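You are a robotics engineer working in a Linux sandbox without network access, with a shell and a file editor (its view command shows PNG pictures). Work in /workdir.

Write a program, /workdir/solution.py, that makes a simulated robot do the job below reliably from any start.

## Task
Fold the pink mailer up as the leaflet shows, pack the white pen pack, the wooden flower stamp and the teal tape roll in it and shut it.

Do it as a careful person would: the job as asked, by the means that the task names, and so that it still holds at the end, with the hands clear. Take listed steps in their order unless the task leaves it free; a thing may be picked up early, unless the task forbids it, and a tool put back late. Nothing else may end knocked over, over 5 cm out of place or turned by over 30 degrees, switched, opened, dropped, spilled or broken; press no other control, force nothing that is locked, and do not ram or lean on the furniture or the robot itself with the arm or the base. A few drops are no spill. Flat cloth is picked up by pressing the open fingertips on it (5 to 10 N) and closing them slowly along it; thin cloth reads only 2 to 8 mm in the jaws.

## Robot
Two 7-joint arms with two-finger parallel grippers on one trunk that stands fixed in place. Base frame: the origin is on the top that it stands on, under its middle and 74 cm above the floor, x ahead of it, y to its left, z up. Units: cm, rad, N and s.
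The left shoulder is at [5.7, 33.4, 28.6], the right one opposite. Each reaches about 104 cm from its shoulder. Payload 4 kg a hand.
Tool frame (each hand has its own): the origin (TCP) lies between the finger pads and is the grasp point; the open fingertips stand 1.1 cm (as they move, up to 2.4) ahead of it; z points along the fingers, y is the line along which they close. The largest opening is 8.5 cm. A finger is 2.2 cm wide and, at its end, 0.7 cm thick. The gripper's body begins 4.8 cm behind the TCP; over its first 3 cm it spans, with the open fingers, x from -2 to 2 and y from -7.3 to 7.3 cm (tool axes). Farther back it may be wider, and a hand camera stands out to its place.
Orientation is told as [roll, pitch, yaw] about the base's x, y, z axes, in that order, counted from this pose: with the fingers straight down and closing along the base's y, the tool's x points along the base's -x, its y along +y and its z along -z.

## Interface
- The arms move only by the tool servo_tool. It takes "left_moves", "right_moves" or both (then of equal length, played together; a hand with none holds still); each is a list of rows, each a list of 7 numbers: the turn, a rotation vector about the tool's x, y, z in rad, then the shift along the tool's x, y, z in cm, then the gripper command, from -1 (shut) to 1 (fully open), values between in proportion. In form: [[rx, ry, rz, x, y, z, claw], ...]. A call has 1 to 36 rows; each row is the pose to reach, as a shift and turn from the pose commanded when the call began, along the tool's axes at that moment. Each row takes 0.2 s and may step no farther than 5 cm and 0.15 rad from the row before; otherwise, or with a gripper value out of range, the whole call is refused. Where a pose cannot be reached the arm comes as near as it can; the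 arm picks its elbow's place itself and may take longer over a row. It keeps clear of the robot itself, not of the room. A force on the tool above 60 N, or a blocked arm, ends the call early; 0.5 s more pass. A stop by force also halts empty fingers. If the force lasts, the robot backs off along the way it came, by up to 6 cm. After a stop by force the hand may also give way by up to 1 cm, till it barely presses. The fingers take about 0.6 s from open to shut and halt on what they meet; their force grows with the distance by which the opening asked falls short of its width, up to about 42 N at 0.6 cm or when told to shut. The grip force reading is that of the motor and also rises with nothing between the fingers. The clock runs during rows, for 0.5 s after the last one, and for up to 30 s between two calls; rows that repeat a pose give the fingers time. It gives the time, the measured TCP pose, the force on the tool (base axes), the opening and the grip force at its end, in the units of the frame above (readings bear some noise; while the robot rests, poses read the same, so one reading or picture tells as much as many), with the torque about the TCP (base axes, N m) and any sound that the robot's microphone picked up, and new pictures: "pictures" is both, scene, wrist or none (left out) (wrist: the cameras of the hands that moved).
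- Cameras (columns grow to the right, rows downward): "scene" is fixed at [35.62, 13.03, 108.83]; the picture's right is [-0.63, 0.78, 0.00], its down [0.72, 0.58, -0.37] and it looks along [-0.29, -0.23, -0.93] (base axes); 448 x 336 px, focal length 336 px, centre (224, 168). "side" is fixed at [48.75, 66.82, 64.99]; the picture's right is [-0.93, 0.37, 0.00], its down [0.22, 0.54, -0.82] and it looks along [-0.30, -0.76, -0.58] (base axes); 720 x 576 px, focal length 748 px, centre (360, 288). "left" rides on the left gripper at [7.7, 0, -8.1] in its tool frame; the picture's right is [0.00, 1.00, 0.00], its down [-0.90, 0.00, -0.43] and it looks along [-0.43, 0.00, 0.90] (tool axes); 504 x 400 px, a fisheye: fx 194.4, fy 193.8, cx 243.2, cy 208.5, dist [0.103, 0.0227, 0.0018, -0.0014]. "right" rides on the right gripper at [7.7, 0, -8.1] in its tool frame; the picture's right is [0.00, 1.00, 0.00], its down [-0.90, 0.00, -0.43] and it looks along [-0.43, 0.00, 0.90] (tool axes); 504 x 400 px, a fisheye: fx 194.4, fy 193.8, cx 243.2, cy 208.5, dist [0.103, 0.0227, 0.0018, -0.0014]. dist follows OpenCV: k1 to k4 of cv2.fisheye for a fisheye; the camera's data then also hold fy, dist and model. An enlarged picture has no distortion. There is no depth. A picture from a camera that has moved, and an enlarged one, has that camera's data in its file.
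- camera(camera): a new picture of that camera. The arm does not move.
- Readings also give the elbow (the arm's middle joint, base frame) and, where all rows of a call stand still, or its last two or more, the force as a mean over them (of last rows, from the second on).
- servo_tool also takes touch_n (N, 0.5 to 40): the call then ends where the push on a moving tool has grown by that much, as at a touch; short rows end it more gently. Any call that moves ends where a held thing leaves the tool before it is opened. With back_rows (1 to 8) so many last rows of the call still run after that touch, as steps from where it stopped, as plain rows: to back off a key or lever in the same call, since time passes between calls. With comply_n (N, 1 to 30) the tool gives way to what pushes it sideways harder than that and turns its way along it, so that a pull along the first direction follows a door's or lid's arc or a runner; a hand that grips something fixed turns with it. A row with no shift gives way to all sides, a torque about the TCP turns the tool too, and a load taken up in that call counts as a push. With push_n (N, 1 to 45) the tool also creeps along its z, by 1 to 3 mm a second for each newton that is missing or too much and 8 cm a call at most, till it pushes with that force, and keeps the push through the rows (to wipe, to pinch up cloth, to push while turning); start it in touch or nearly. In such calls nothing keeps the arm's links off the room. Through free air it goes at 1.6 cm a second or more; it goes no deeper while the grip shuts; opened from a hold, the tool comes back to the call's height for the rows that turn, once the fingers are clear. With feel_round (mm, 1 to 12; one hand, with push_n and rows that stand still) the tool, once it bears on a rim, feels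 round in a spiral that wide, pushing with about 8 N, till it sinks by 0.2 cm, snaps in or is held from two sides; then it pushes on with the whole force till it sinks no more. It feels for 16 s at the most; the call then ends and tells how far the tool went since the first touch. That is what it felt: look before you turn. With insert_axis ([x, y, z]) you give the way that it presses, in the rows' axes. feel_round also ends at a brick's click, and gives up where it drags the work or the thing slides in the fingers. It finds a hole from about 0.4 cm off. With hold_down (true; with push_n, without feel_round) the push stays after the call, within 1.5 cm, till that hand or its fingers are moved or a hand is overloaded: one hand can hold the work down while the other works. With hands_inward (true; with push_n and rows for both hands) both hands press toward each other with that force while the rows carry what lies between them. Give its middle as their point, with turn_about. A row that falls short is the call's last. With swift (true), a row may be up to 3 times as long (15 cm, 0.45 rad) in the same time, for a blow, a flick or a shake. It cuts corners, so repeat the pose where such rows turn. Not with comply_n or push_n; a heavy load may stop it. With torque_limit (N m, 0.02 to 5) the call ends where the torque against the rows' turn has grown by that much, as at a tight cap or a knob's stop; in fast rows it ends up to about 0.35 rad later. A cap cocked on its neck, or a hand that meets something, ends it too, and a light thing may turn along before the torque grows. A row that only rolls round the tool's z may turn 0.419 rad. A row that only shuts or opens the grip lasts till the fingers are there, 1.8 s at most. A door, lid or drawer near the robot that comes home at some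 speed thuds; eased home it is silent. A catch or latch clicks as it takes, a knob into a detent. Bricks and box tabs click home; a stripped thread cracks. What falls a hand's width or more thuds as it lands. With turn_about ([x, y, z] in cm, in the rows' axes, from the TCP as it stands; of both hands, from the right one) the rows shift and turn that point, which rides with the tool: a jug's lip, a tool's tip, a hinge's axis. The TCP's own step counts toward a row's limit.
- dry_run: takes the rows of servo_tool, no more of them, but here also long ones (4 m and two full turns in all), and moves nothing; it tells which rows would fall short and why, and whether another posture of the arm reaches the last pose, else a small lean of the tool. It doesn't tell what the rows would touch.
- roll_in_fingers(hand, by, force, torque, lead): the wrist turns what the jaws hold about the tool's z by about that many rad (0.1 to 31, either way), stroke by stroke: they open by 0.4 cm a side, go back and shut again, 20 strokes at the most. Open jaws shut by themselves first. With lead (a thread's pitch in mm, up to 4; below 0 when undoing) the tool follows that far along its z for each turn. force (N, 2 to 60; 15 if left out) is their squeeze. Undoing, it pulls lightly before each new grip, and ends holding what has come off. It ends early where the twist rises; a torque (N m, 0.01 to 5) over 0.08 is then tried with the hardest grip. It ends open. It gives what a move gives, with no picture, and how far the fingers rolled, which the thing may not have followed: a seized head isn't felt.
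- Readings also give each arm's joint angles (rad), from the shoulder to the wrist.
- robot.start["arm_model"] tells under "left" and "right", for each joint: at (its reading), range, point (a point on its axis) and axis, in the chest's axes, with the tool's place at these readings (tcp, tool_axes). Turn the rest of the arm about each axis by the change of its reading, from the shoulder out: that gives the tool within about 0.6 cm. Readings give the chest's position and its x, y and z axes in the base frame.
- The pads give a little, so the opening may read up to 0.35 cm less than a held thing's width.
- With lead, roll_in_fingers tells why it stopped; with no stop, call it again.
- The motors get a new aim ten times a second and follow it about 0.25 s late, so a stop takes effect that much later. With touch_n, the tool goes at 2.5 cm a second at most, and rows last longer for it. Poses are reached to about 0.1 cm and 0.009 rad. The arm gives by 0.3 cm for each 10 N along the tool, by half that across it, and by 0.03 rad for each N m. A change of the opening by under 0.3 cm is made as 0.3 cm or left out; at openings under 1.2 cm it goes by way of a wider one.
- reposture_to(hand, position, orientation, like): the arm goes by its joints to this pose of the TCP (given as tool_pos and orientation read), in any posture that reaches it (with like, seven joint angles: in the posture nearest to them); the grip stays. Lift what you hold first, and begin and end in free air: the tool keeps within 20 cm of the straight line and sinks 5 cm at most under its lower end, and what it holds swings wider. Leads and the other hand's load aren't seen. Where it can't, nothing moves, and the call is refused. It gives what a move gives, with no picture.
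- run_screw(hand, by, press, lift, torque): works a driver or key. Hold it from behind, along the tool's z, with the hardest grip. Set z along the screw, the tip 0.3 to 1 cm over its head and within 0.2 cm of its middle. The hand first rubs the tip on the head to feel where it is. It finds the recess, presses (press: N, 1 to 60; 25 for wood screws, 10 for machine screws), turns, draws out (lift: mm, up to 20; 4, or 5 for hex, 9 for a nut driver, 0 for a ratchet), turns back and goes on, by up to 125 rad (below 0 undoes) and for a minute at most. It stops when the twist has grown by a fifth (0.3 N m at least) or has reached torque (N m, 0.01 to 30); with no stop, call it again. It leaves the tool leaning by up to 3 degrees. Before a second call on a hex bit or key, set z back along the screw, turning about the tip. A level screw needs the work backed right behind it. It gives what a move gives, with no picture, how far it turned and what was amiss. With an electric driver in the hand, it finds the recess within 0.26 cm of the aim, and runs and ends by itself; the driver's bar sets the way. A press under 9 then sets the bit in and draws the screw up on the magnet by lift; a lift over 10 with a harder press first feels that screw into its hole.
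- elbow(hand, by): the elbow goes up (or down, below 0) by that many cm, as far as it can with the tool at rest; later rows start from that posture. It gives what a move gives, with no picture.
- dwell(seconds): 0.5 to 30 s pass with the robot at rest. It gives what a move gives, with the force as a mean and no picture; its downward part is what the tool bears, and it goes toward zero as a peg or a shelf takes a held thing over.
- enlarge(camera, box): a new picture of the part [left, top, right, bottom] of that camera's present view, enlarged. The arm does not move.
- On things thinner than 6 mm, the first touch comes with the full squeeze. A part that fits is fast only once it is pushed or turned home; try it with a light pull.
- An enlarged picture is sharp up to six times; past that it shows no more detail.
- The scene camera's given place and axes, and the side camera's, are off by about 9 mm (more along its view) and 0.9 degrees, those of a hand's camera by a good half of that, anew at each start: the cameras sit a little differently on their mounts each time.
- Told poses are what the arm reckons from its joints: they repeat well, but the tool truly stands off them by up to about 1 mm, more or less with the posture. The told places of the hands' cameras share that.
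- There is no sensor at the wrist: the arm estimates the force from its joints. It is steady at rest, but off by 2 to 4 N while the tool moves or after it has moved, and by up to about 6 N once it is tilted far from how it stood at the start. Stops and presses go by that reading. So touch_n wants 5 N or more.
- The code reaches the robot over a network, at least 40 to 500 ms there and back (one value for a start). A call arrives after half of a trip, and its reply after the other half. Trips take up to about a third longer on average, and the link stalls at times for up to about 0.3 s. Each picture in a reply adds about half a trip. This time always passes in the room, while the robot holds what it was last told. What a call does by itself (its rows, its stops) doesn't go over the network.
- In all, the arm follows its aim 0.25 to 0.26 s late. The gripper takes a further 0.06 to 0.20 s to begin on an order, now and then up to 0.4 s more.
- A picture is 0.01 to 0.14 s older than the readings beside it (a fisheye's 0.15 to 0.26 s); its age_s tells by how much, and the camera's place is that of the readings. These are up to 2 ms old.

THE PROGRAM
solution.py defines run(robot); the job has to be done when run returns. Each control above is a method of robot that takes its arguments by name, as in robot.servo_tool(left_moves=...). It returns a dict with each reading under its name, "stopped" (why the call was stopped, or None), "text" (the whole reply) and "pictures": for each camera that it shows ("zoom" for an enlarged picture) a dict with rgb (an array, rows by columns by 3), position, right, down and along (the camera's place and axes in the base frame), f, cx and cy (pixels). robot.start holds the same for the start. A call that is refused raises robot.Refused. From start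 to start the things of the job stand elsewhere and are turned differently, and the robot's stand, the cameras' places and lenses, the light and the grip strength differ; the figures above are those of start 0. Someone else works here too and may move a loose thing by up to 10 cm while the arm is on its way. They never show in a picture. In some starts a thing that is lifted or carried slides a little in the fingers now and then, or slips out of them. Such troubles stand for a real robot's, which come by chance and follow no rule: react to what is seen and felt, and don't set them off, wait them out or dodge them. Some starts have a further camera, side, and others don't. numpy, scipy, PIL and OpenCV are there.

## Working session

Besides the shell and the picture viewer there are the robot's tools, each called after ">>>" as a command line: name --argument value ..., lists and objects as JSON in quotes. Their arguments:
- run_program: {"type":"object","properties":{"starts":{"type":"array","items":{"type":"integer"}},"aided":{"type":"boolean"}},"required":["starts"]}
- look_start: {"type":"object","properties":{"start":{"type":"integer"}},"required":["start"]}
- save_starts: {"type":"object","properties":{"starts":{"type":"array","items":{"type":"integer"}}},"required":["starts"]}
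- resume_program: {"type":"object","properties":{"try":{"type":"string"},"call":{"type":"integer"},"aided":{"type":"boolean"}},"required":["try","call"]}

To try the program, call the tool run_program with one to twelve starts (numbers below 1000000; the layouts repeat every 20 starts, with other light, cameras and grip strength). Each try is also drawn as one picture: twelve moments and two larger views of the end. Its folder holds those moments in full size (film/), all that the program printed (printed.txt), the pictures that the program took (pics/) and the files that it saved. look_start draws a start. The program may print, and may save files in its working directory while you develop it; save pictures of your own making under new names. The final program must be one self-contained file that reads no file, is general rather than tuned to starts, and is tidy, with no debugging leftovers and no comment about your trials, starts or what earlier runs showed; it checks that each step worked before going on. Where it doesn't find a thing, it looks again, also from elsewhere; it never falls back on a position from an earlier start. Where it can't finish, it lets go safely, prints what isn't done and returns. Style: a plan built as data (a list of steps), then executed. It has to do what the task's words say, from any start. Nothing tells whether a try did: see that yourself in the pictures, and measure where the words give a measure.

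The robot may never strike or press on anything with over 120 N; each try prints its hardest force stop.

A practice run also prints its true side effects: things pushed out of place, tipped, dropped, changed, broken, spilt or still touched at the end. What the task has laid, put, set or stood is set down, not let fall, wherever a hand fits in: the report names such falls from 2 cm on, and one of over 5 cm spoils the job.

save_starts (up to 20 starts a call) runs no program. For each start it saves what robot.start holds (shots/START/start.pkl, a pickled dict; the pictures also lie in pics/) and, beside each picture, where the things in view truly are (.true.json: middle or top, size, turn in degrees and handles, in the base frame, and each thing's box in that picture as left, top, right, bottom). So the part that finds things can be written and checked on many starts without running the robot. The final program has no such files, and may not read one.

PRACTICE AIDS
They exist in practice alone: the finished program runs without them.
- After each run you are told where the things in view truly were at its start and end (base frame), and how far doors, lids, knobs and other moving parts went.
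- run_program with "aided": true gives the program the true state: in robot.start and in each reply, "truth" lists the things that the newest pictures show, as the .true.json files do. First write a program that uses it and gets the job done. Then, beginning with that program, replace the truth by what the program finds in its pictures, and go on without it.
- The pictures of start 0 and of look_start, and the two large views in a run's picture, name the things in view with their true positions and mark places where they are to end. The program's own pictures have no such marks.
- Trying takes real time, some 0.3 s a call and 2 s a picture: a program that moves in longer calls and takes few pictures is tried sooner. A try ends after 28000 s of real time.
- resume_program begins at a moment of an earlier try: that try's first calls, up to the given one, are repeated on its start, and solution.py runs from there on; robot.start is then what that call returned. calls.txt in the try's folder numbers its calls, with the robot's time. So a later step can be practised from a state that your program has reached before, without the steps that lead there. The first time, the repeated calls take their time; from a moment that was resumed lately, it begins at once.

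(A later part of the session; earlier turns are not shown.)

>>> run_program --starts '[410,420,422,423,428,432,435,438,441,444,445,446]' --aided true

```text
start 410: the program ran to its end; ended at 622 s after 470 calls; force stops 0; side effects: none; picture: runs/074_start410/film.png
truly, at the start (base frame, cm): pink mailer middle [24.8, -22.1, 0.2], turned 107.0 degrees; white pen pack middle [7.7, 16.7, 1.8], turned 90.0 degrees; pink mailer inside top [24.4, -22.2, 0.3], turned 107.0 degrees; wooden flower stamp middle [20.5, 14.8, 1.8], turned -180.0 degrees; teal tape roll middle [28.2, 18.3, 1.7], turned 90.0 degrees; pink mailer left front ear middle [36.4, -30.3, 0.2], turned to -0.0 degrees (shut 90.0, open 0.0); pink mailer front wall middle [33.1, -19.5, 0.2], turned to -0.0 degrees (shut 90.0, open 0.0); pink mailer left outer wall middle [28.6, -34.5, 0.2], turned to -0.0 degrees (shut 90.0, open 0.0); pink mailer left wall top middle [29.8, -38.3, 0.2], turned to 0.0 degrees (shut 90.0, open 0.0); pink mailer right front ear middle [29.7, -8.7, 0.2], turned to -0.0 degrees (shut 90.0, open 0.0); pink mailer left inner wall middle [30.9, -42.0, 0.2], turned to 0.0 degrees (shut 90.0, open 0.0); pink mailer right inner wall middle [18.6, -2.1, 0.2], turned to 0.0 degrees (shut 90.0, open 0.0); order board middle [15.7, 16.7, 0.5], turned 90.0 degrees; pink mailer left back ear middle [19.8, -35.4, 0.2], turned to 0.0 degrees (shut 90.0, open 0.0); pink mailer right wall top middle [19.8, -5.8, 0.2], turned to 0.0 degrees (shut 90.0, open 0.0); pink mailer right outer wall middle [20.9, -9.6, 0.2], turned to -0.0 degrees (shut 90.0, open 0.0)
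truly, at the end (base frame, cm): pink mailer middle [26.1, -7.9, 0.2], turned 104.0 degrees; white pen pack middle [27.9, -7.4, 1.2], turned 14.0 degrees; pink mailer inside top [25.7, -8.0, 0.3], turned 104.0 degrees; wooden flower stamp middle [22.5, -5.4, 1.2], turned -165.0 degrees; teal tape roll middle [24.3, -12.1, 1.1], turned 88.0 degrees; pink mailer right wall top middle [23.9, 0.8, 7.5], turned to 85.4 degrees (shut 90.0, open 0.0); pink mailer right front ear middle [26.8, 1.5, 3.7], turned to 89.5 degrees (shut 90.0, open 0.0); pink mailer right lid wing middle [23.9, 0.0, 4.6], turned to 89.7 degrees (shut 90.0, open 0.0); pink mailer right outer wall middle [23.9, 1.2, 3.8], turned to 89.6 degrees (shut 90.0, open 0.0); pink mailer right inner wall middle [24.0, 0.5, 3.9], turned to 94.0 degrees (shut 90.0, open 0.0); pink mailer right back ear middle [21.2, 0.1, 3.6], turned to 89.5 degrees (shut 90.0, open 0.0); pink mailer left wall top middle [28.3, -16.7, 7.4], turned to 92.4 degrees (shut 90.0, open 0.0); pink mailer lid middle [26.1, -7.9, 7.3], turned to 90.9 degrees (shut 90.0, open 0.0); pink mailer front wall middle [31.2, -6.7, 3.8], turned to 89.3 degrees (shut 90.0, open 0.0); pink mailer tuck flap middle [30.9, -6.7, 3.8], turned to 88.8 degrees (shut 90.0, open 0.0); pink mailer left front ear middle [31.1, -16.0, 3.7], turned to 89.7 degrees (shut 90.0, open 0.0)
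truly, parts that move: pink mailer left front ear turns from 90 (shut) to 0 (open) degrees: -0 at the start, -0.2 to 156.3 on the way, 89.7 at the end; pink mailer front wall turns from 90 (shut) to 0 (open) degrees: -0 at the start, -5.7 to 90.5 on the way, 89.3 at the end; pink mailer left outer wall turns from 90 (shut) to 0 (open) degrees: -0 at the start, -0 to 90.4 on the way, 89.6 at the end; pink mailer left wall top turns from 90 (shut) to 0 (open) degrees: 0 at the start, 0 to 99 on the way, 92.4 at the end; pink mailer right front ear turns from 90 (shut) to 0 (open) degrees: -0 at the start, -0 to 155.4 on the way, 89.5 at the end; pink mailer left inner wall turns from 90 (shut) to 0 (open) degrees: 0 at the start, 0 to 109.2 on the way, 87.1 at the end; pink mailer right inner wall turns from 90 (shut) to 0 (open) degrees: 0 at the start, 0 to 109.5 on the way, 94 at the end; pink mailer left back ear turns from 90 (shut) to 0 (open) degrees: 0 at the start, -28.1 to 162.3 on the way, 89.9 at the end

start 420: the program ran to its end; ended at 583 s after 472 calls; force stops 0; side effects: none; picture: runs/074_start420/film.png
truly, at the start (base frame, cm): pink mailer middle [10.1, -16.1, 0.2], turned 94.0 degrees; white pen pack middle [5.1, 19.5, 1.8], turned 92.0 degrees; pink mailer inside top [9.7, -16.2, 0.3], turned 94.0 degrees; wooden flower stamp middle [18.0, 17.9, 1.8], turned -178.0 degrees; teal tape roll middle [25.5, 21.7, 1.7], turned 92.0 degrees; pink mailer front wall middle [18.8, -15.5, 0.2], turned to -0.0 degrees (shut 90.0, open 0.0); pink mailer right front ear middle [17.9, -4.3, 0.2], turned to -0.0 degrees (shut 90.0, open 0.0); pink mailer left front ear middle [19.5, -26.8, 0.2], turned to -0.0 degrees (shut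 90.0, open 0.0)
truly, at the end (base frame, cm): pink mailer middle [26.2, -7.8, 0.2], turned 103.0 degrees; white pen pack middle [27.9, -7.4, 1.2], turned 13.0 degrees; pink mailer inside top [25.8, -7.9, 0.3], turned 103.0 degrees; wooden flower stamp middle [22.7, -5.1, 1.2], turned -167.0 degrees; teal tape roll middle [24.3, -11.8, 1.1], turned 89.0 degrees; pink mailer right wall top middle [24.1, 1.0, 7.5], turned to 85.4 degrees (shut 90.0, open 0.0); pink mailer right front ear middle [26.9, 1.7, 3.7], turned to 89.5 degrees (shut 90.0, open 0.0); pink mailer right lid wing middle [24.1, 0.1, 4.6], turned to 90.2 degrees (shut 90.0, open 0.0); pink mailer right outer wall middle [24.0, 1.3, 3.8], turned to 89.6 degrees (shut 90.0, open 0.0); pink mailer right inner wall middle [24.2, 0.6, 3.9], turned to 94.0 degrees (shut 90.0, open 0.0); pink mailer right back ear middle [21.4, 0.3, 3.6], turned to 89.5 degrees (shut 90.0, open 0.0); pink mailer lid middle [26.1, -7.8, 7.3], turned to 91.1 degrees (shut 90.0, open 0.0); pink mailer left wall top middle [28.3, -16.5, 7.4], turned to 93.2 degrees (shut 90.0, open 0.0); pink mailer front wall middle [31.2, -6.6, 3.8], turned to 89.3 degrees (shut 90.0, open 0.0); pink mailer tuck flap middle [30.9, -6.6, 3.8], turned to 88.6 degrees (shut 90.0, open 0.0); pink mailer left front ear middle [31.1, -15.9, 3.7], turned to 89.5 degrees (shut 90.0, open 0.0)
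truly, parts that move: pink mailer front wall turns from 90 (shut) to 0 (open) degrees: -0 at the start, -7.1 to 90.5 on the way, 89.3 at the end; pink mailer right front ear turns from 90 (shut) to 0 (open) degrees: -0 at the start, -0 to 157.5 on the way, 89.5 at the end; pink mailer left front ear turns from 90 (shut) to 0 (open) degrees: -0 at the start, -0.1 to 157.7 on the way, 89.5 at the end; pink mailer left outer wall turns from 90 (shut) to 0 (open) degrees: -0 at the start, -0 to 90.4 on the way, 89.6 at the end; pink mailer left wall top turns from 90 (shut) to 0 (open) degrees: 0 at the start, 0 to 99.5 on the way, 93.2 at the end; pink mailer left inner wall turns from 90 (shut) to 0 (open) degrees: 0 at the start, 0 to 108.5 on the way, 86.3 at the end; pink mailer left back ear turns from 90 (shut) to 0 (open) degrees: 0 at the start, -30.1 to 159.3 on the way, 89.5 at the end; pink mailer back wall turns from 90 (shut) to 0 (open) degrees: -0 at the start, -0 to 147.8 on the way, 91 at the end

start 422: the program ran to its end; ended at 781 s after 473 calls; force stops 0; side effects: none; picture: runs/074_start422/film.png
truly, at the start (base frame, cm): pink mailer middle [22.9, -7.5, 0.2], turned 24.0 degrees; white pen pack middle [39.6, 27.8, 1.8], turned 35.0 degrees; pink mailer inside top [22.7, -7.1, 0.3], turned 24.0 degrees; wooden flower stamp middle [45.2, 16.2, 1.8], turned 125.0 degrees; teal tape roll middle [52.4, 11.8, 1.7], turned 35.0 degrees; order board middle [44.1, 21.3, 0.5], turned 35.0 degrees; pink mailer right front ear middle [36.7, -10.8, 0.2], turned to -0.0 degrees (shut 90.0, open 0.0); pink mailer right wall top middle [38.4, -0.6, 0.2], turned to 0.0 degrees (shut 90.0, open 0.0); pink mailer right outer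 wall middle [34.7, -2.2, 0.2], turned to -0.0 degrees (shut 90.0, open 0.0); pink mailer right inner wall middle [41.9, 1.0, 0.2], turned to 0.0 degrees (shut 90.0, open 0.0); pink mailer front wall middle [26.5, -15.5, 0.2], turned to -0.0 degrees (shut 90.0, open 0.0); pink mailer right lid wing middle [25.7, 12.8, 0.2], turned to 0.0 degrees (shut 90.0, open 0.0); yellow t-shirt middle [26.4, 45.8, 2.2], its own corners (two of the hem, then the upper outer ends) [[31.6, 43.9, 0.3], [25.7, 45.6, 0.2], [28.4, 52.4, 0.1], [21.4, 34.5, 0.1]], the middle of its top edge [20.7, 46.5, 0.2], 22% lying open; pink mailer right back ear middle [29.6, 5.0, 0.2], turned to 0.0 degrees (shut 90.0, open 0.0); pink mailer left front ear middle [16.1, -20.0, 0.2], turned to -0.0 degrees (shut 90.0, open 0.0); pink mailer back wall middle [19.3, 0.5, 0.2], turned to -0.0 degrees (shut 90.0, open 0.0)
truly, at the end (base frame, cm): pink mailer middle [26.2, -7.9, 0.2], turned 104.0 degrees; white pen pack middle [27.9, -7.2, 1.2], turned 14.0 degrees; pink mailer inside top [25.8, -8.0, 0.3], turned 104.0 degrees; wooden flower stamp middle [22.7, -5.2, 1.2], turned -166.0 degrees; teal tape roll middle [24.4, -11.8, 1.1], turned 19.0 degrees; pink mailer right wall top middle [24.0, 0.9, 7.5], turned to 84.8 degrees (shut 90.0, open 0.0); pink mailer right front ear middle [26.8, 1.6, 3.7], turned to 89.5 degrees (shut 90.0, open 0.0); pink mailer right outer wall middle [23.9, 1.2, 3.8], turned to 89.6 degrees (shut 90.0, open 0.0); pink mailer right lid wing middle [24.0, 0.0, 4.6], turned to 90.3 degrees (shut 90.0, open 0.0); pink mailer right inner wall middle [24.1, 0.5, 4.0], turned to 94.6 degrees (shut 90.0, open 0.0); pink mailer right back ear middle [21.3, 0.2, 3.6],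 turned to 89.5 degrees (shut 90.0, open 0.0); pink mailer lid middle [26.1, -7.9, 7.2], turned to 91.5 degrees (shut 90.0, open 0.0); pink mailer left wall top middle [28.3, -16.6, 7.4], turned to 92.4 degrees (shut 90.0, open 0.0); pink mailer front wall middle [31.2, -6.6, 3.8], turned to 89.3 degrees (shut 90.0, open 0.0); pink mailer tuck flap middle [30.9, -6.7, 3.7], turned to 88.1 degrees (shut 90.0, open 0.0); order board middle [44.1, 21.3, 0.5], turned 35.0 degrees
truly, parts that move: pink mailer right front ear turns from 90 (shut) to 0 (open) degrees: -0 at the start, -0 to 158.3 on the way, 89.5 at the end; pink mailer right wall top turns from 90 (shut) to 0 (open) degrees: 0 at the start, 0 to 91.6 on the way, 84.8 at the end; pink mailer right outer wall turns from 90 (shut) to 0 (open) degrees: -0 at the start, -0.1 to 90.4 on the way, 89.6 at the end; pink mailer right inner wall turns from 90 (shut) to 0 (open) degrees: 0 at the start, 0 to 109.9 on the way, 94.6 at the end; pink mailer front wall turns from 90 (shut) to 0 (open) degrees: -0 at the start, -7.2 to 90.5 on the way, 89.3 at the end; pink mailer right lid wing turns from 90 (shut) to 0 (open) degrees: 0 at the start, 0 to 155.7 on the way, 90.3 at the end; pink mailer right back ear turns from 90 (shut) to 0 (open) degrees: 0 at the start, -31.1 to 155.7 on the way, 89.5 at the end; pink mailer left front ear turns from 90 (shut) to 0 (open) degrees: -0 at the start, -0 to 157.7 on the way, 89.9 at the end

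start 423: the program ran to its end; ended at 610 s after 473 calls; force stops 0; side effects: none; picture: runs/074_start423/film.png
truly, at the start (base frame, cm): pink mailer middle [14.6, -15.4, 0.2], turned 54.0 degrees; white pen pack middle [1.2, 18.6, 1.8], turned 92.0 degrees; pink mailer inside top [14.2, -15.1, 0.3], turned 54.0 degrees; wooden flower stamp middle [14.1, 17.2, 1.8], turned -178.0 degrees; teal tape roll middle [21.6, 21.0, 1.7], turned 92.0 degrees; pink mailer right front ear middle [28.2, -11.3, 0.2], turned to -0.0 degrees (shut 90.0, open 0.0); pink mailer right inner wall middle [26.8, 1.6, 0.2], turned to 0.0 degrees (shut 90.0, open 0.0); pink mailer right wall top middle [24.5, -1.6, 0.2], turned to 0.0 degrees (shut 90.0, open 0.0); pink mailer right outer wall middle [22.2, -4.8, 0.2], turned to -0.0 degrees (shut 90.0, open 0.0); pink mailer front wall middle [21.7, -20.5, 0.2], turned to -0.0 degrees (shut 90.0, open 0.0); pink mailer right back ear middle [14.1, -1.2, 0.2], turned to 0.0 degrees (shut 90.0, open 0.0)
truly, at the end (base frame, cm): pink mailer middle [26.1, -7.9, 0.2], turned 103.0 degrees; white pen pack middle [27.8, -7.6, 1.2], turned 13.0 degrees; teal tape roll middle [24.1, -12.0, 1.1], turned 126.0 degrees; pink mailer right wall top middle [24.0, 0.9, 7.5], turned to 86.2 degrees (shut 90.0, open 0.0); pink mailer right lid wing middle [24.0, 0.0, 4.6], turned to 90.7 degrees (shut 90.0, open 0.0); pink mailer right outer wall middle [24.0, 1.2, 3.8], turned to 89.6 degrees (shut 90.0, open 0.0); pink mailer right inner wall middle [24.1, 0.5, 3.9], turned to 93.3 degrees (shut 90.0, open 0.0); pink mailer left wall top middle [28.2, -16.7, 7.4], turned to 93.8 degrees (shut 90.0, open 0.0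); pink mailer lid middle [26.1, -7.9, 7.3], turned to 90.8 degrees (shut 90.0, open 0.0); pink mailer front wall middle [31.2, -6.7, 3.8], turned to 89.3 degrees (shut 90.0, open 0.0); pink mailer tuck flap middle [30.9, -6.8, 3.8], turned to 88.9 degrees (shut 90.0, open 0.0); pink mailer left front ear middle [31.0, -16.0, 3.7], turned to 89.5 degrees (shut 90.0, open 0.0); pink mailer left outer wall middle [28.2, -17.0, 3.8], turned to 89.6 degrees (shut 90.0, open 0.0); pink mailer left lid wing middle [27.8, -15.9, 4.6], turned to 89.8 degrees (shut 90.0, open 0.0); pink mailer left inner wall middle [28.1, -16.3, 3.8], turned to 85.6 degrees (shut 90.0, open 0.0); pink mailer left back ear middle [25.4, -17.3, 3.6], turned to 89.7 degrees (shut 90.0, open 0.0)
truly, parts that move: pink mailer right front ear turns from 90 (shut) to 0 (open) degrees: -0 at the start, -0 to 158.6 on the way, 89.5 at the end; pink mailer right inner wall turns from 90 (shut) to 0 (open) degrees: 0 at the start, 0 to 110 on the way, 93.3 at the end; pink mailer right wall top turns from 90 (shut) to 0 (open) degrees: 0 at the start, 0 to 92 on the way, 86.2 at the end; pink mailer right outer wall turns from 90 (shut) to 0 (open) degrees: -0 at the start, -0 to 90.4 on the way, 89.6 at the end; pink mailer front wall turns from 90 (shut) to 0 (open) degrees: -0 at the start, -6.3 to 90.6 on the way, 89.3 at the end; pink mailer right back ear turns from 90 (shut) to 0 (open) degrees: 0 at the start, -28.5 to 158 on the way, 89.5 at the end; pink mailer left front ear turns from 90 (shut) to 0 (open) degrees: -0 at the start, -0.1 to 154.4 on the way, 89.5 at the end; pink mailer left outer wall turns from 90 (shut) to 0 (open) degrees: -0 at the start, -0 to 90.3 on the way, 89.6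 at the end

start 428: the program ran to its end; ended at 773 s after 474 calls; force stops 0; side effects: none; picture: runs/074_start428/film.png
truly, at the start (base frame, cm): pink mailer middle [13.0, -16.6, 0.2], turned 125.0 degrees; white pen pack middle [2.1, 18.0, 1.8], turned 95.0 degrees; pink mailer inside top [12.7, -16.8, 0.3], turned 125.0 degrees; wooden flower stamp middle [15.1, 17.2, 1.8], turned -175.0 degrees; teal tape roll middle [22.4, 21.4, 1.7], turned 95.0 degrees; pink mailer left front ear middle [26.6, -20.9, 0.2], turned to -0.0 degrees (shut 90.0, open 0.0); pink mailer front wall middle [20.2, -11.6, 0.2], turned to -0.0 degrees (shut 90.0, open 0.0); pink mailer left wall top middle [22.8, -30.5, 0.2], turned to 0.0 degrees (shut 90.0, open 0.0); pink mailer left outer wall middle [20.5, -27.3, 0.2], turned to -0.0 degrees (shut 90.0, open 0.0); pink mailer left inner wall middle [25.0, -33.7, 0.2], turned to 0.0 degrees (shut 90.0, open 0.0); order board middle [10.1, 18.7, 0.5], turned 95.0 degrees
truly, at the end (base frame, cm): pink mailer middle [26.1, -7.9, 0.2], turned 104.0 degrees; white pen pack middle [27.9, -7.5, 1.2], turned -166.0 degrees; pink mailer inside top [25.7, -8.0, 0.3], turned 104.0 degrees; wooden flower stamp middle [22.9, -5.4, 1.2], turned -166.0 degrees; teal tape roll middle [24.5, -12.0, 1.1], turned 119.0 degrees; pink mailer right wall top middle [24.0, 0.8, 7.5], turned to 86.0 degrees (shut 90.0, open 0.0); pink mailer right front ear middle [26.8, 1.5, 3.7], turned to 89.5 degrees (shut 90.0, open 0.0); pink mailer right lid wing middle [23.9, 0.0, 4.6], turned to 89.2 degrees (shut 90.0, open 0.0); pink mailer right outer wall middle [23.9, 1.2, 3.8], turned to 89.6 degrees (shut 90.0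, open 0.0); pink mailer right inner wall middle [24.1, 0.5, 3.9], turned to 93.4 degrees (shut 90.0, open 0.0); pink mailer left wall top middle [28.3, -16.7, 7.4], turned to 92.7 degrees (shut 90.0, open 0.0); pink mailer lid middle [26.1, -7.9, 7.3], turned to 90.8 degrees (shut 90.0, open 0.0); pink mailer front wall middle [31.2, -6.7, 3.8], turned to 89.3 degrees (shut 90.0, open 0.0); pink mailer tuck flap middle [30.9, -6.7, 3.8], turned to 88.8 degrees (shut 90.0, open 0.0); pink mailer left front ear middle [31.1, -16.0, 3.7], turned to 89.7 degrees (shut 90.0, open 0.0); pink mailer left outer wall middle [28.4, -17.0, 3.8], turned to 89.6 degrees (shut 90.0, open 0.0)
truly, parts that move: pink mailer left front ear turns from 90 (shut) to 0 (open) degrees: -0 at the start, -0.1 to 156.7 on the way, 89.7 at the end; pink mailer front wall turns from 90 (shut) to 0 (open) degrees: -0 at the start, -7.3 to 90.6 on the way, 89.3 at the end; pink mailer left wall top turns from 90 (shut) to 0 (open) degrees: 0 at the start, 0 to 99.2 on the way, 92.7 at the end; pink mailer left outer wall turns from 90 (shut) to 0 (open) degrees: -0 at the start, -0 to 90.4 on the way, 89.6 at the end; pink mailer left inner wall turns from 90 (shut) to 0 (open) degrees: 0 at the start, 0 to 109.9 on the way, 86.8 at the end; pink mailer left back ear turns from 90 (shut) to 0 (open) degrees: 0 at the start, -33.5 to 164.5 on the way, 89.7 at the end; pink mailer back wall turns from 90 (shut) to 0 (open) degrees: -0 at the start, -0 to 148.6 on the way, 91 at the end; pink mailer left lid wing turns from 90 (shut) to 0 (open) degrees: 0 at the start, 0 to 155.3 on the way, 90 at the end

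start 432: the program ran to its end; ended at 662 s after 462 calls; force stops 0; side effects: none; picture: runs/074_start432/film.png
truly, at the start (base frame, cm): pink mailer middle [19.4, -5.6, 0.2], turned 23.0 degrees; white pen pack middle [58.1, 21.6, 1.8], turned -109.0 degrees; pink mailer inside top [19.2, -5.2, 0.3], turned 23.0 degrees; wooden flower stamp middle [46.7, 27.8, 1.8], turned -19.0 degrees; teal tape roll middle [38.3, 27.0, 1.7], turned -109.0 degrees; pink mailer right wall top middle [35.0, 1.1, 0.2], turned to 0.0 degrees (shut 90.0, open 0.0); pink mailer right inner wall middle [38.5, 2.6, 0.2], turned to 0.0 degrees (shut 90.0, open 0.0); pink mailer right outer wall middle [31.3, -0.5, 0.2], turned to -0.0 degrees (shut 90.0, open 0.0); pink mailer right front ear middle [33.1, -9.1, 0.2], turned to -0.0 degrees (shut 90.0, open 0.0); pink mailer right back ear middle [26.3, 6.8, 0.2], turned to 0.0 degrees (shut 90.0, open 0.0); order board middle [50.5, 24.3, 0.5], turned -109.0 degrees; pink mailer front wall middle [22.8, -13.7, 0.2], turned to -0.0 degrees (shut 90.0, open 0.0); yellow t-shirt middle [26.4, 45.8, 2.2], its own corners (two of the hem, then the upper outer ends) [[31.6, 43.9, 0.3], [25.7, 45.6, 0.2], [28.4, 52.4, 0.1], [21.4, 34.5, 0.1]], the middle of its top edge [20.7, 46.5, 0.2], 22% lying open; pink mailer right lid wing middle [22.5, 14.6, 0.2], turned to 0.0 degrees (shut 90.0, open 0.0); pink mailer back wall middle [15.9, 2.5, 0.2], turned to -0.0 degrees (shut 90.0, open 0.0); pink mailer lid middle [12.5, 10.4, 0.2], turned to -0.0 degrees (shut 90.0, open 0.0)
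truly, at the end (base frame, cm): pink mailer middle [26.2, -8.2, 0.2], turned 104.0 degrees; white pen pack middle [28.1, -7.8, 1.2], turned -166.0 degrees; pink mailer inside top [25.8, -8.3, 0.3], turned 104.0 degrees; wooden flower stamp middle [22.8, -5.4, 1.2], turned 13.0 degrees; teal tape roll middle [24.2, -12.0, 1.1], turned -144.0 degrees; pink mailer right wall top middle [24.0, 0.6, 7.5], turned to 86.5 degrees (shut 90.0, open 0.0); pink mailer right front ear middle [26.8, 1.3, 3.7], turned to 89.5 degrees (shut 90.0, open 0.0); pink mailer right lid wing middle [23.9, -0.2, 4.6], turned to 89.2 degrees (shut 90.0, open 0.0); pink mailer right outer wall middle [23.9, 0.9, 3.8], turned to 89.6 degrees (shut 90.0, open 0.0); pink mailer right inner wall middle [24.1, 0.2, 3.9], turned to 92.9 degrees (shut 90.0, open 0.0); pink mailer right back ear middle [21.3, -0.1, 3.6], turned to 89.5 degrees (shut 90.0, open 0.0); pink mailer left wall top middle [28.4, -16.9, 7.4], turned to 93.2 degrees (shut 90.0, open 0.0); pink mailer lid middle [26.2, -8.2, 7.2], turned to 91.4 degrees (shut 90.0, open 0.0); pink mailer left front ear middle [31.2, -16.2, 3.7], turned to 89.9 degrees (shut 90.0, open 0.0); pink mailer front wall middle [31.2, -6.9, 3.8], turned to 89.3 degrees (shut 90.0, open 0.0); pink mailer tuck flap middle [30.9, -7.0, 3.7], turned to 88.2 degrees (shut 90.0, open 0.0)
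truly, parts that move: pink mailer right wall top turns from 90 (shut) to 0 (open) degrees: 0 at the start, 0 to 94 on the way, 86.5 at the end; pink mailer right inner wall turns from 90 (shut) to 0 (open) degrees: 0 at the start, 0 to 109.8 on the way, 92.9 at the end; pink mailer right outer wall turns from 90 (shut) to 0 (open) degrees: -0 at the start, -0.1 to 90.3 on the way, 89.6 at the end; pink mailer right front ear turns from 90 (shut) to 0 (open) degrees: -0 at the start, -0 to 155 on the way, 89.5 at the end; pink mailer right back ear turns from 90 (shut) to 0 (open) degrees: 0 at the start, -30.6 to 155 on the way, 89.5 at the end; pink mailer front wall turns from 90 (shut) to 0 (open) degrees: -0 at the start, -7.3 to 90.3 on the way, 89.3 at the end; pink mailer right lid wing turns from 90 (shut) to 0 (open) degrees: 0 at the start, 0 to 153 on the way, 89.2 at the end; pink mailer back wall turns from 90 (shut) to 0 (open) degrees: -0 at the start, -0 to 147.9 on the way, 91 at the end

start 435: the program ran to its end; ended at 570 s after 471 calls; force stops 0; side effects: none; picture: runs/074_start435/film.png
truly, at the start (base frame, cm): pink mailer middle [24.4, -12.3, 0.2], turned 27.0 degrees; white pen pack middle [39.1, 27.5, 1.8], turned 50.0 degrees; pink mailer inside top [24.2, -11.9, 0.3], turned 27.0 degrees; wooden flower stamp middle [47.7, 17.8, 1.8], turned 140.0 degrees; teal tape roll middle [55.8, 15.6, 1.7], turned 50.0 degrees; order board middle [45.2, 22.4, 0.5], turned 50.0 degrees; pink mailer right front ear middle [38.3, -14.9, 0.2], turned to -0.0 degrees (shut 90.0, open 0.0); pink mailer right outer wall middle [36.0, -6.4, 0.2], turned to -0.0 degrees (shut 90.0, open 0.0); pink mailer right wall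 top middle [39.5, -4.6, 0.2], turned to 0.0 degrees (shut 90.0, open 0.0); pink mailer right inner wall middle [43.0, -2.9, 0.2], turned to 0.0 degrees (shut 90.0, open 0.0); pink mailer front wall middle [28.3, -20.1, 0.2], turned to -0.0 degrees (shut 90.0, open 0.0); yellow t-shirt middle [26.4, 45.8, 2.2], its own corners (two of the hem, then the upper outer ends) [[31.6, 43.9, 0.3], [25.7, 45.6, 0.2], [28.4, 52.4, 0.1], [21.4, 34.5, 0.1]], the middle of its top edge [20.7, 46.5, 0.2], 22% lying open; pink mailer right back ear middle [30.5, 0.5, 0.2], turned to 0.0 degrees (shut 90.0, open 0.0); pink mailer right lid wing middle [26.2, 8.1, 0.2], turned to 0.0 degrees (shut 90.0, open 0.0); pink mailer back wall middle [20.4, -4.4, 0.2], turned to -0.0 degrees (shut 90.0, open 0.0); pink mailer left front ear middle [18.2, -25.1, 0.2], turned to -0.0 degrees (shut 90.0, open 0.0)
truly, at the end (base frame, cm): pink mailer middle [26.2, -8.0, 0.2], turned 104.0 degrees; white pen pack middle [28.0, -7.3, 1.2], turned 14.0 degrees; pink mailer inside top [25.8, -8.1, 0.3], turned 104.0 degrees; wooden flower stamp middle [22.6, -5.5, 1.2], turned -167.0 degrees; teal tape roll middle [24.5, -12.2, 1.1], turned 37.0 degrees; pink mailer right wall top middle [24.0, 0.7, 7.5], turned to 86.2 degrees (shut 90.0, open 0.0); pink mailer right front ear middle [26.9, 1.4, 3.7], turned to 89.5 degrees (shut 90.0, open 0.0); pink mailer right lid wing middle [24.0, -0.1, 4.6], turned to 89.2 degrees (shut 90.0, open 0.0); pink mailer right outer wall middle [24.0, 1.0, 3.8], turned to 89.6 degrees (shut 90.0, open 0.0); pink mailer right inner wall middle [24.1, 0.3, 3.9], turned to 93.2 degrees (shut 90.0, open 0.0); pink mailer right back ear middle [21.3, 0.0, 3.6],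 turned to 89.5 degrees (shut 90.0, open 0.0); pink mailer left wall top middle [28.4, -16.8, 7.4], turned to 92.0 degrees (shut 90.0, open 0.0); pink mailer lid middle [26.2, -8.0, 7.3], turned to 90.6 degrees (shut 90.0, open 0.0); pink mailer left front ear middle [31.2, -16.1, 3.7], turned to 89.7 degrees (shut 90.0, open 0.0); pink mailer tuck flap middle [30.9, -6.9, 3.9], turned to 89.1 degrees (shut 90.0, open 0.0); pink mailer front wall middle [31.2, -6.8, 3.8], turned to 89.3 degrees (shut 90.0, open 0.0)
truly, parts that move: pink mailer right front ear turns from 90 (shut) to 0 (open) degrees: -0 at the start, -0 to 157.4 on the way, 89.5 at the end; pink mailer right outer wall turns from 90 (shut) to 0 (open) degrees: -0 at the start, -0.1 to 90.4 on the way, 89.6 at the end; pink mailer right wall top turns from 90 (shut) to 0 (open) degrees: 0 at the start, 0 to 92.1 on the way, 86.2 at the end; pink mailer right inner wall turns from 90 (shut) to 0 (open) degrees: 0 at the start, 0 to 110.2 on the way, 93.2 at the end; pink mailer front wall turns from 90 (shut) to 0 (open) degrees: -0 at the start, -7.1 to 90.5 on the way, 89.3 at the end; pink mailer right back ear turns from 90 (shut) to 0 (open) degrees: 0 at the start, -32.2 to 158.3 on the way, 89.5 at the end; pink mailer right lid wing turns from 90 (shut) to 0 (open) degrees: 0 at the start, 0 to 154.4 on the way, 89.2 at the end; pink mailer back wall turns from 90 (shut) to 0 (open) degrees: -0 at the start, -0 to 148.3 on the way, 91 at the end

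start 438: the program ran to its end; ended at 622 s after 473 calls; force stops 0; side effects: none; picture: runs/074_start438/film.png
truly, at the start (base frame, cm): pink mailer middle [19.2, -3.5, 0.2], turned 39.0 degrees; white pen pack middle [54.0, 21.0, 1.8], turned -121.0 degrees; pink mailer inside top [18.9, -3.2, 0.3], turned 39.0 degrees; wooden flower stamp middle [44.1, 29.3, 1.8], turned -31.0 degrees; teal tape roll middle [35.7, 30.3, 1.7], turned -121.0 degrees; pink mailer right front ear middle [33.4, -3.1, 0.2], turned to -0.0 degrees (shut 90.0, open 0.0); yellow t-shirt middle [26.4, 45.8, 2.2], its own corners (two of the hem, then the upper outer ends) [[31.6, 43.9, 0.3], [25.7, 45.6, 0.2], [28.4, 52.4, 0.1], [21.4, 34.5, 0.1]], the middle of its top edge [20.7, 46.5, 0.2], 22% lying open; pink mailer right wall top middle [32.4, 7.2, 0.2], turned to 0.0 degrees (shut 90.0, open 0.0); pink mailer right inner wall middle [35.4, 9.7, 0.2], turned to 0.0 degrees (shut 90.0, open 0.0); pink mailer right outer wall middle [29.3, 4.7, 0.2], turned to -0.0 degrees (shut 90.0, open 0.0); order board middle [47.2, 25.1, 0.5], turned -121.0 degrees; pink mailer front wall middle [24.7, -10.3, 0.2], turned to -0.0 degrees (shut 90.0, open 0.0); pink mailer right back ear middle [22.5, 10.3, 0.2], turned to 0.0 degrees (shut 90.0, open 0.0); pink mailer left front ear middle [15.9, -17.3, 0.2], turned to -0.0 degrees (shut 90.0, open 0.0); pink mailer back wall middle [13.6, 3.4, 0.2], turned to -0.0 degrees (shut 90.0, open 0.0); pink mailer right lid wing middle [16.7, 16.9, 0.2], turned to 0.0 degrees (shut 90.0, open 0.0)
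truly, at the end (base frame, cm): pink mailer middle [26.2, -8.0, 0.2], turned 104.0 degrees; white pen pack middle [27.9, -7.2, 1.2], turned -166.0 degrees; pink mailer inside top [25.8, -8.1, 0.3], turned 104.0 degrees; wooden flower stamp middle [22.4, -5.5, 1.2], turned 14.0 degrees; teal tape roll middle [24.3, -12.1, 1.1], turned -152.0 degrees; pink mailer right wall top middle [23.9, 0.7, 7.5], turned to 88.0 degrees (shut 90.0, open 0.0); pink mailer right front ear middle [26.8, 1.4, 3.7], turned to 89.5 degrees (shut 90.0, open 0.0); pink mailer right lid wing middle [23.9, -0.1, 4.6], turned to 89.2 degrees (shut 90.0, open 0.0); pink mailer right outer wall middle [23.9, 1.0, 3.8], turned to 89.6 degrees (shut 90.0, open 0.0); pink mailer right inner wall middle [24.0, 0.4, 3.9], turned to 91.5 degrees (shut 90.0, open 0.0); pink mailer right back ear middle [21.2, 0.0, 3.6], turned to 89.5 degrees (shut 90.0, open 0.0); pink mailer left wall top middle [28.4, -16.8, 7.4], turned to 93.4 degrees (shut 90.0, open 0.0); pink mailer lid middle [26.1, -8.0, 7.3], turned to 90.8 degrees (shut 90.0, open 0.0); pink mailer left front ear middle [31.2, -16.0, 3.7], turned to 89.8 degrees (shut 90.0, open 0.0); pink mailer front wall middle [31.2, -6.7, 3.8], turned to 89.3 degrees (shut 90.0, open 0.0); pink mailer tuck flap middle [30.9, -6.8, 3.8], turned to 88.9 degrees (shut 90.0, open 0.0)
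truly, parts that move: pink mailer right front ear turns from 90 (shut) to 0 (open) degrees: -0 at the start, -0 to 158.9 on the way, 89.5 at the end; pink mailer right wall top turns from 90 (shut) to 0 (open) degrees: 0 at the start, 0 to 96.3 on the way, 88 at the end; pink mailer right inner wall turns from 90 (shut) to 0 (open) degrees: 0 at the start, 0 to 109.5 on the way, 91.5 at the end; pink mailer right outer wall turns from 90 (shut) to 0 (open) degrees: -0 at the start, -0.1 to 90.4 on the way, 89.6 at the end; pink mailer front wall turns from 90 (shut) to 0 (open) degrees: -0 at the start, -7.3 to 90.5 on the way, 89.3 at the end; pink mailer right back ear turns from 90 (shut) to 0 (open) degrees: 0 at the start, -32.3 to 153.3 on the way, 89.5 at the end; pink mailer left front ear turns from 90 (shut) to 0 (open) degrees: -0 at the start, -0 to 155.4 on the way, 89.8 at the end; pink mailer back wall turns from 90 (shut) to 0 (open) degrees: -0 at the start, -0 to 148.3 on the way, 91 at the end

start 441: the program ran to its end; ended at 750 s after 472 calls; force stops 0; side effects: none; picture: runs/074_start441/film.png
truly, at the start (base frame, cm): pink mailer middle [24.4, -22.8, 0.2], turned 100.0 degrees; white pen pack middle [8.0, 16.2, 1.8], turned 82.0 degrees; pink mailer inside top [24.0, -22.9, 0.3], turned 100.0 degrees; wooden flower stamp middle [20.4, 12.4, 1.8], turned 172.0 degrees; teal tape roll middle [28.5, 14.7, 1.7], turned 82.0 degrees; pink mailer left front ear middle [34.9, -32.4, 0.2], turned to -0.0 degrees (shut 90.0, open 0.0); pink mailer front wall middle [33.1, -21.3, 0.2], turned to -0.0 degrees (shut 90.0, open 0.0); pink mailer right front ear middle [31.0, -10.2, 0.2], turned to -0.0 degrees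 (shut 90.0, open 0.0); order board middle [15.9, 15.1, 0.5], turned 82.0 degrees; pink mailer right inner wall middle [20.8, -2.2, 0.2], turned to 0.0 degrees (shut 90.0, open 0.0); pink mailer left outer wall middle [26.7, -35.6, 0.2], turned to -0.0 degrees (shut 90.0, open 0.0); pink mailer left wall top middle [27.4, -39.5, 0.2], turned to 0.0 degrees (shut 90.0, open 0.0); pink mailer right wall top middle [21.5, -6.1, 0.2], turned to 0.0 degrees (shut 90.0, open 0.0); pink mailer left inner wall middle [28.0, -43.4, 0.2], turned to 0.0 degrees (shut 90.0, open 0.0); pink mailer right outer wall middle [22.2, -10.0, 0.2], turned to -0.0 degrees (shut 90.0, open 0.0); pink mailer left back ear middle [17.9, -35.4, 0.2], turned to 0.0 degrees (shut 90.0, open 0.0)
truly, at the end (base frame, cm): pink mailer middle [26.1, -7.9, 0.2], turned 104.0 degrees; white pen pack middle [27.8, -7.5, 1.2], turned 14.0 degrees; pink mailer inside top [25.7, -8.0, 0.3], turned 104.0 degrees; wooden flower stamp middle [22.8, -5.3, 1.2], turned -166.0 degrees; teal tape roll middle [24.5, -11.9, 1.1], turned 81.0 degrees; pink mailer right wall top middle [24.0, 0.9, 7.5], turned to 85.5 degrees (shut 90.0, open 0.0); pink mailer right front ear middle [26.8, 1.5, 3.7], turned to 89.5 degrees (shut 90.0, open 0.0); pink mailer right lid wing middle [24.0, 0.0, 4.6], turned to 89.2 degrees (shut 90.0, open 0.0); pink mailer right outer wall middle [23.9, 1.2, 3.8], turned to 89.6 degrees (shut 90.0, open 0.0); pink mailer right inner wall middle [24.1, 0.5, 3.9], turned to 93.9 degrees (shut 90.0, open 0.0); pink mailer right back ear middle [21.3, 0.2, 3.6], turned to 89.5 degrees (shut 90.0, open 0.0); pink mailer left wall top middle [28.3, -16.7, 7.4], turned to 92.3 degrees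 (shut 90.0, open 0.0); pink mailer lid middle [26.1, -7.9, 7.3], turned to 90.7 degrees (shut 90.0, open 0.0); pink mailer front wall middle [31.2, -6.7, 3.8], turned to 89.3 degrees (shut 90.0, open 0.0); pink mailer tuck flap middle [30.9, -6.8, 3.9], turned to 89.0 degrees (shut 90.0, open 0.0); pink mailer left front ear middle [31.1, -16.0, 3.7], turned to 89.9 degrees (shut 90.0, open 0.0)
truly, parts that move: pink mailer left front ear turns from 90 (shut) to 0 (open) degrees: -0 at the start, -0.1 to 159 on the way, 89.9 at the end; pink mailer front wall turns from 90 (shut) to 0 (open) degrees: -0 at the start, -6.9 to 90.6 on the way, 89.3 at the end; pink mailer right front ear turns from 90 (shut) to 0 (open) degrees: -0 at the start, -0 to 157.4 on the way, 89.5 at the end; pink mailer right inner wall turns from 90 (shut) to 0 (open) degrees: 0 at the start, 0 to 109.4 on the way, 93.9 at the end; pink mailer left outer wall turns from 90 (shut) to 0 (open) degrees: -0 at the start, -0 to 90.4 on the way, 89.7 at the end; pink mailer left wall top turns from 90 (shut) to 0 (open) degrees: 0 at the start, 0 to 99.2 on the way, 92.3 at the end; pink mailer right wall top turns from 90 (shut) to 0 (open) degrees: 0 at the start, 0 to 93 on the way, 85.5 at the end; pink mailer left inner wall turns from 90 (shut) to 0 (open) degrees: 0 at the start, 0 to 109.9 on the way, 87.1 at the end

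start 444: the program ran to its end; ended at 691 s after 468 calls; force stops 0; side effects: none; picture: runs/074_start444/film.png
truly, at the start (base frame, cm): pink mailer middle [21.9, -23.5, 0.2], turned 102.0 degrees; white pen pack middle [7.0, 16.0, 1.8], turned 93.0 degrees; pink mailer inside top [21.5, -23.6, 0.3], turned 102.0 degrees; wooden flower stamp middle [19.8, 14.6, 1.8], turned -177.0 degrees; teal tape roll middle [27.4, 18.5, 1.7], turned 93.0 degrees; pink mailer left front ear middle [32.6, -32.8, 0.2], turned to -0.0 degrees (shut 90.0, open 0.0); pink mailer front wall middle [30.5, -21.7, 0.2], turned to -0.0 degrees (shut 90.0, open 0.0); pink mailer right front ear middle [28.0, -10.7, 0.2], turned to -0.0 degrees (shut 90.0, open 0.0); pink mailer left outer wall middle [24.5, -36.3, 0.2], turned to -0.0 degrees (shut 90.0, open 0.0); pink mailer left wall top middle [25.3, -40.2, 0.2], turned to 0.0 degrees (shut 90.0, open 0.0); order board middle [14.9, 16.4, 0.5], turned 93.0 degrees; pink mailer right inner wall middle [17.6, -3.1, 0.2], turned to 0.0 degrees (shut 90.0, open 0.0); pink mailer left inner wall middle [26.1, -44.0, 0.2], turned to 0.0 degrees (shut 90.0, open 0.0); pink mailer right wall top middle [18.4, -6.9, 0.2], turned to 0.0 degrees (shut 90.0, open 0.0); pink mailer right outer wall middle [19.2, -10.8, 0.2], turned to -0.0 degrees (shut 90.0, open 0.0); pink mailer left back ear middle [15.7, -36.3, 0.2], turned to 0.0 degrees (shut 90.0, open 0.0)
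truly, at the end (base frame, cm): pink mailer middle [26.1, -7.9, 0.2], turned 104.0 degrees; white pen pack middle [28.0, -7.7, 1.2], turned -166.0 degrees; pink mailer inside top [25.8, -8.0, 0.3], turned 104.0 degrees; wooden flower stamp middle [22.9, -5.3, 1.2], turned -166.0 degrees; teal tape roll middle [24.4, -12.0, 1.1], turned 82.0 degrees; pink mailer right wall top middle [24.0, 0.8, 7.5], turned to 87.4 degrees (shut 90.0, open 0.0); pink mailer right front ear middle [26.8, 1.5, 3.7], turned to 89.5 degrees (shut 90.0, open 0.0); pink mailer right lid wing middle [24.0, 0.0, 4.6], turned to 89.2 degrees (shut 90.0, open 0.0); pink mailer right outer wall middle [23.9, 1.2, 3.8], turned to 89.6 degrees (shut 90.0, open 0.0); pink mailer right inner wall middle [24.1, 0.5, 3.9], turned to 92.0 degrees (shut 90.0, open 0.0); pink mailer right back ear middle [21.3, 0.1, 3.6], turned to 89.5 degrees (shut 90.0, open 0.0); pink mailer left wall top middle [28.3, -16.7, 7.4], turned to 94.1 degrees (shut 90.0, open 0.0); pink mailer lid middle [26.1, -7.9, 7.3], turned to 91.0 degrees (shut 90.0, open 0.0); pink mailer front wall middle [31.2, -6.7, 3.8], turned to 89.3 degrees (shut 90.0, open 0.0); pink mailer tuck flap middle [30.9, -6.8, 3.8], turned to 88.7 degrees (shut 90.0, open 0.0); pink mailer left front ear middle [31.1, -16.0, 3.7], turned to 89.5 degrees (shut 90.0, open 0.0)
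truly, parts that move: pink mailer left front ear turns from 90 (shut) to 0 (open) degrees: -0 at the start, -0.1 to 157.2 on the way, 89.5 at the end; pink mailer front wall turns from 90 (shut) to 0 (open) degrees: -0 at the start, -6.1 to 90.5 on the way, 89.3 at the end; pink mailer right front ear turns from 90 (shut) to 0 (open) degrees: -0 at the start, -0 to 157 on the way, 89.5 at the end; pink mailer left outer wall turns from 90 (shut) to 0 (open) degrees: -0 at the start, -0 to 90.4 on the way, 89.7 at the end; pink mailer left wall top turns from 90 (shut) to 0 (open) degrees: 0 at the start, 0 to 99.1 on the way, 94.1 at the end; pink mailer right inner wall turns from 90 (shut) to 0 (open) degrees: 0 at the start, 0 to 109.7 on the way, 92 at the end; pink mailer left inner wall turns from 90 (shut) to 0 (open) degrees: 0 at the start, 0 to 99.1 on the way, 85.3 at the end; pink mailer right wall top turns from 90 (shut) to 0 (open) degrees: 0 at the start, 0 to 97.2 on the way, 87.4 at the end

start 445: the program ran to its end; ended at 677 s after 488 calls; force stops 0; side effects: none; picture: runs/074_start445/film.png
truly, at the start (base frame, cm): pink mailer middle [20.2, -19.2, 0.2], turned 70.0 degrees; white pen pack middle [8.3, 13.9, 1.8], turned 98.0 degrees; pink mailer inside top [19.9, -19.1, 0.3], turned 70.0 degrees; wooden flower stamp middle [21.3, 13.6, 1.8], turned -172.0 degrees; teal tape roll middle [28.4, 18.1, 1.7], turned 98.0 degrees; pink mailer front wall middle [28.5, -22.2, 0.2], turned to -0.0 degrees (shut 90.0, open 0.0); pink mailer right front ear middle [32.2, -11.6, 0.2], turned to -0.0 degrees (shut 90.0, open 0.0); pink mailer left front ear middle [24.5, -32.8, 0.2], turned to -0.0 degrees (shut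 90.0, open 0.0); pink mailer right outer wall middle [24.7, -7.0, 0.2], turned to -0.0 degrees (shut 90.0, open 0.0); pink mailer right wall top middle [26.1, -3.3, 0.2], turned to 0.0 degrees (shut 90.0, open 0.0); pink mailer right inner wall middle [27.4, 0.4, 0.2], turned to 0.0 degrees (shut 90.0, open 0.0); pink mailer left outer wall middle [15.7, -31.4, 0.2], turned to -0.0 degrees (shut 90.0, open 0.0); order board middle [16.2, 15.0, 0.5], turned 98.0 degrees; pink mailer left wall top middle [14.4, -35.2, 0.2], turned to 0.0 degrees (shut 90.0, open 0.0); pink mailer back wall middle [12.0, -16.2, 0.2], turned to -0.0 degrees (shut 90.0, open 0.0); pink mailer right back ear middle [16.0, -5.6, 0.2], turned to 0.0 degrees (shut 90.0, open 0.0)
truly, at the end (base frame, cm): pink mailer middle [26.1, -7.9, 0.2], turned 104.0 degrees; white pen pack middle [27.9, -7.5, 1.2], turned -166.0 degrees; pink mailer inside top [25.7, -8.0, 0.3], turned 104.0 degrees; wooden flower stamp middle [22.9, -5.1, 1.2], turned -166.0 degrees; teal tape roll middle [24.2, -11.8, 1.1], turned 95.0 degrees; pink mailer right wall top middle [23.9, 0.9, 7.5], turned to 85.1 degrees (shut 90.0, open 0.0); pink mailer right front ear middle [26.7, 1.6, 3.7], turned to 89.5 degrees (shut 90.0, open 0.0); pink mailer right lid wing middle [23.9, 0.1, 4.6], turned to 89.3 degrees (shut 90.0, open 0.0); pink mailer right outer wall middle [23.8, 1.2, 3.8], turned to 89.6 degrees (shut 90.0, open 0.0); pink mailer right inner wall middle [24.0, 0.5, 4.0], turned to 94.3 degrees (shut 90.0, open 0.0); pink mailer right back ear middle [21.2, 0.2, 3.6], turned to 89.5 degrees (shut 90.0, open 0.0); pink mailer lid middle [26.0, -7.9, 7.3], turned to 90.4 degrees (shut 90.0, open 0.0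); pink mailer left wall top middle [28.2, -16.6, 7.4], turned to 92.2 degrees (shut 90.0, open 0.0); pink mailer tuck flap middle [30.8, -6.7, 3.9], turned to 89.2 degrees (shut 90.0, open 0.0); pink mailer front wall middle [31.1, -6.6, 3.8], turned to 89.3 degrees (shut 90.0, open 0.0); pink mailer left front ear middle [31.0, -15.9, 3.7], turned to 89.9 degrees (shut 90.0, open 0.0)
truly, parts that move: pink mailer front wall turns from 90 (shut) to 0 (open) degrees: -0 at the start, -6.5 to 90.9 on the way, 89.3 at the end; pink mailer right front ear turns from 90 (shut) to 0 (open) degrees: -0 at the start, -0 to 158.2 on the way, 89.5 at the end; pink mailer left front ear turns from 90 (shut) to 0 (open) degrees: -0 at the start, -0.2 to 158.1 on the way, 89.9 at the end; pink mailer right outer wall turns from 90 (shut) to 0 (open) degrees: -0 at the start, -0 to 90.4 on the way, 89.6 at the end; pink mailer right wall top turns from 90 (shut) to 0 (open) degrees: 0 at the start, -0.1 to 88 on the way, 85.1 at the end; pink mailer right inner wall turns from 90 (shut) to 0 (open) degrees: 0 at the start, -0.1 to 109.7 on the way, 94.3 at the end; pink mailer left outer wall turns from 90 (shut) to 0 (open) degrees: -0 at the start, -0 to 90.4 on the way, 89.7 at the end; pink mailer left wall top turns from 90 (shut) to 0 (open) degrees: 0 at the start, 0 to 99.1 on the way, 92.2 at the end

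start 446: the program ran to its end; ended at 580 s after 469 calls; force stops 0; side effects: none; picture: runs/074_start446/film.png
truly, at the start (base frame, cm): pink mailer middle [24.2, -20.0, 0.2], turned 83.0 degrees; white pen pack middle [8.7, 17.9, 1.8], turned 87.0 degrees; pink mailer inside top [23.8, -20.0, 0.3], turned 83.0 degrees; wooden flower stamp middle [21.3, 15.1, 1.8], turned 177.0 degrees; teal tape roll middle [29.2, 18.1, 1.7], turned 87.0 degrees; pink mailer front wall middle [32.9, -21.1, 0.2], turned to -0.0 degrees (shut 90.0, open 0.0); pink mailer right front ear middle [34.1, -9.9, 0.2], turned to -0.0 degrees (shut 90.0, open 0.0); pink mailer right inner wall middle [26.7, 0.7, 0.2], turned to 0.0 degrees (shut 90.0, open 0.0); pink mailer left front ear middle [31.4, -32.3, 0.2], turned to -0.0 degrees (shut 90.0, open 0.0); pink mailer right wall top middle [26.3, -3.2, 0.2], turned to 0.0 degrees (shut 90.0, open 0.0); pink mailer right outer wall middle [25.8, -7.1, 0.2], turned to -0.0 degrees (shut 90.0, open 0.0); order board middle [16.7, 17.4, 0.5], turned 87.0 degrees; pink mailer left outer wall middle [22.6, -32.9, 0.2], turned to -0.0 degrees (shut 90.0, open 0.0); pink mailer left wall top middle [22.1, -36.9, 0.2], turned to 0.0 degrees (shut 90.0, open 0.0); pink mailer right back ear middle [17.0, -7.8, 0.2], turned to 0.0 degrees (shut 90.0, open 0.0); pink mailer left inner wall middle [21.6, -40.7, 0.2], turned to 0.0 degrees (shut 90.0, open 0.0)
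truly, at the end (base frame, cm): pink mailer middle [26.1, -7.9, 0.2], turned 104.0 degrees; white pen pack middle [28.1, -7.4, 1.2], turned 14.0 degrees; wooden flower stamp middle [22.9, -5.3, 1.2], turned -165.0 degrees; teal tape roll middle [24.5, -12.0, 1.1], turned 82.0 degrees; pink mailer right wall top middle [23.9, 0.9, 7.5], turned to 88.4 degrees (shut 90.0, open 0.0); pink mailer right front ear middle [26.7, 1.6, 3.7], turned to 89.5 degrees (shut 90.0, open 0.0); pink mailer right lid wing middle [23.9, 0.1, 4.7], turned to 89.2 degrees (shut 90.0, open 0.0); pink mailer right outer wall middle [23.8, 1.2, 3.8], turned to 89.6 degrees (shut 90.0, open 0.0); pink mailer right inner wall middle [24.0, 0.5, 3.9], turned to 91.0 degrees (shut 90.0, open 0.0); pink mailer left wall top middle [28.3, -16.6, 7.4], turned to 92.9 degrees (shut 90.0, open 0.0); pink mailer lid middle [26.1, -7.9, 7.3], turned to 90.3 degrees (shut 90.0, open 0.0); pink mailer tuck flap middle [30.8, -6.7, 3.9], turned to 89.4 degrees (shut 90.0, open 0.0); pink mailer front wall middle [31.1, -6.6, 3.8], turned to 89.3 degrees (shut 90.0, open 0.0); pink mailer left front ear middle [31.1, -15.9, 3.7], turned to 89.5 degrees (shut 90.0, open 0.0); order board middle [16.7, 17.4, 0.5], turned 87.0 degrees; pink mailer left outer wall middle [28.4, -16.9, 3.8], turned to 89.6 degrees (shut 90.0, open 0.0)
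truly, parts that move: pink mailer front wall turns from 90 (shut) to 0 (open) degrees: -0 at the start, -7.6 to 90.5 on the way, 89.3 at the end; pink mailer right front ear turns from 90 (shut) to 0 (open) degrees: -0 at the start, -0 to 158.9 on the way, 89.5 at the end; pink mailer right inner wall turns from 90 (shut) to 0 (open) degrees: 0 at the start, 0 to 109.7 on the way, 91 at the end; pink mailer left front ear turns from 90 (shut) to 0 (open) degrees: -0 at the start, -0.1 to 157.2 on the way, 89.5 at the end; pink mailer right wall top turns from 90 (shut) to 0 (open) degrees: 0 at the start, 0 to 96.8 on the way, 88.4 at the end; pink mailer right outer wall turns from 90 (shut) to 0 (open) degrees: -0 at the start, -0 to 90.4 on the way, 89.6 at the end; pink mailer left outer wall turns from 90 (shut) to 0 (open) degrees: -0 at the start, -0 to 90.4 on the way, 89.6 at the end; pink mailer left wall top turns from 90 (shut) to 0 (open) degrees: 0 at the start, 0 to 99.3 on the way, 92.9 at the end
```

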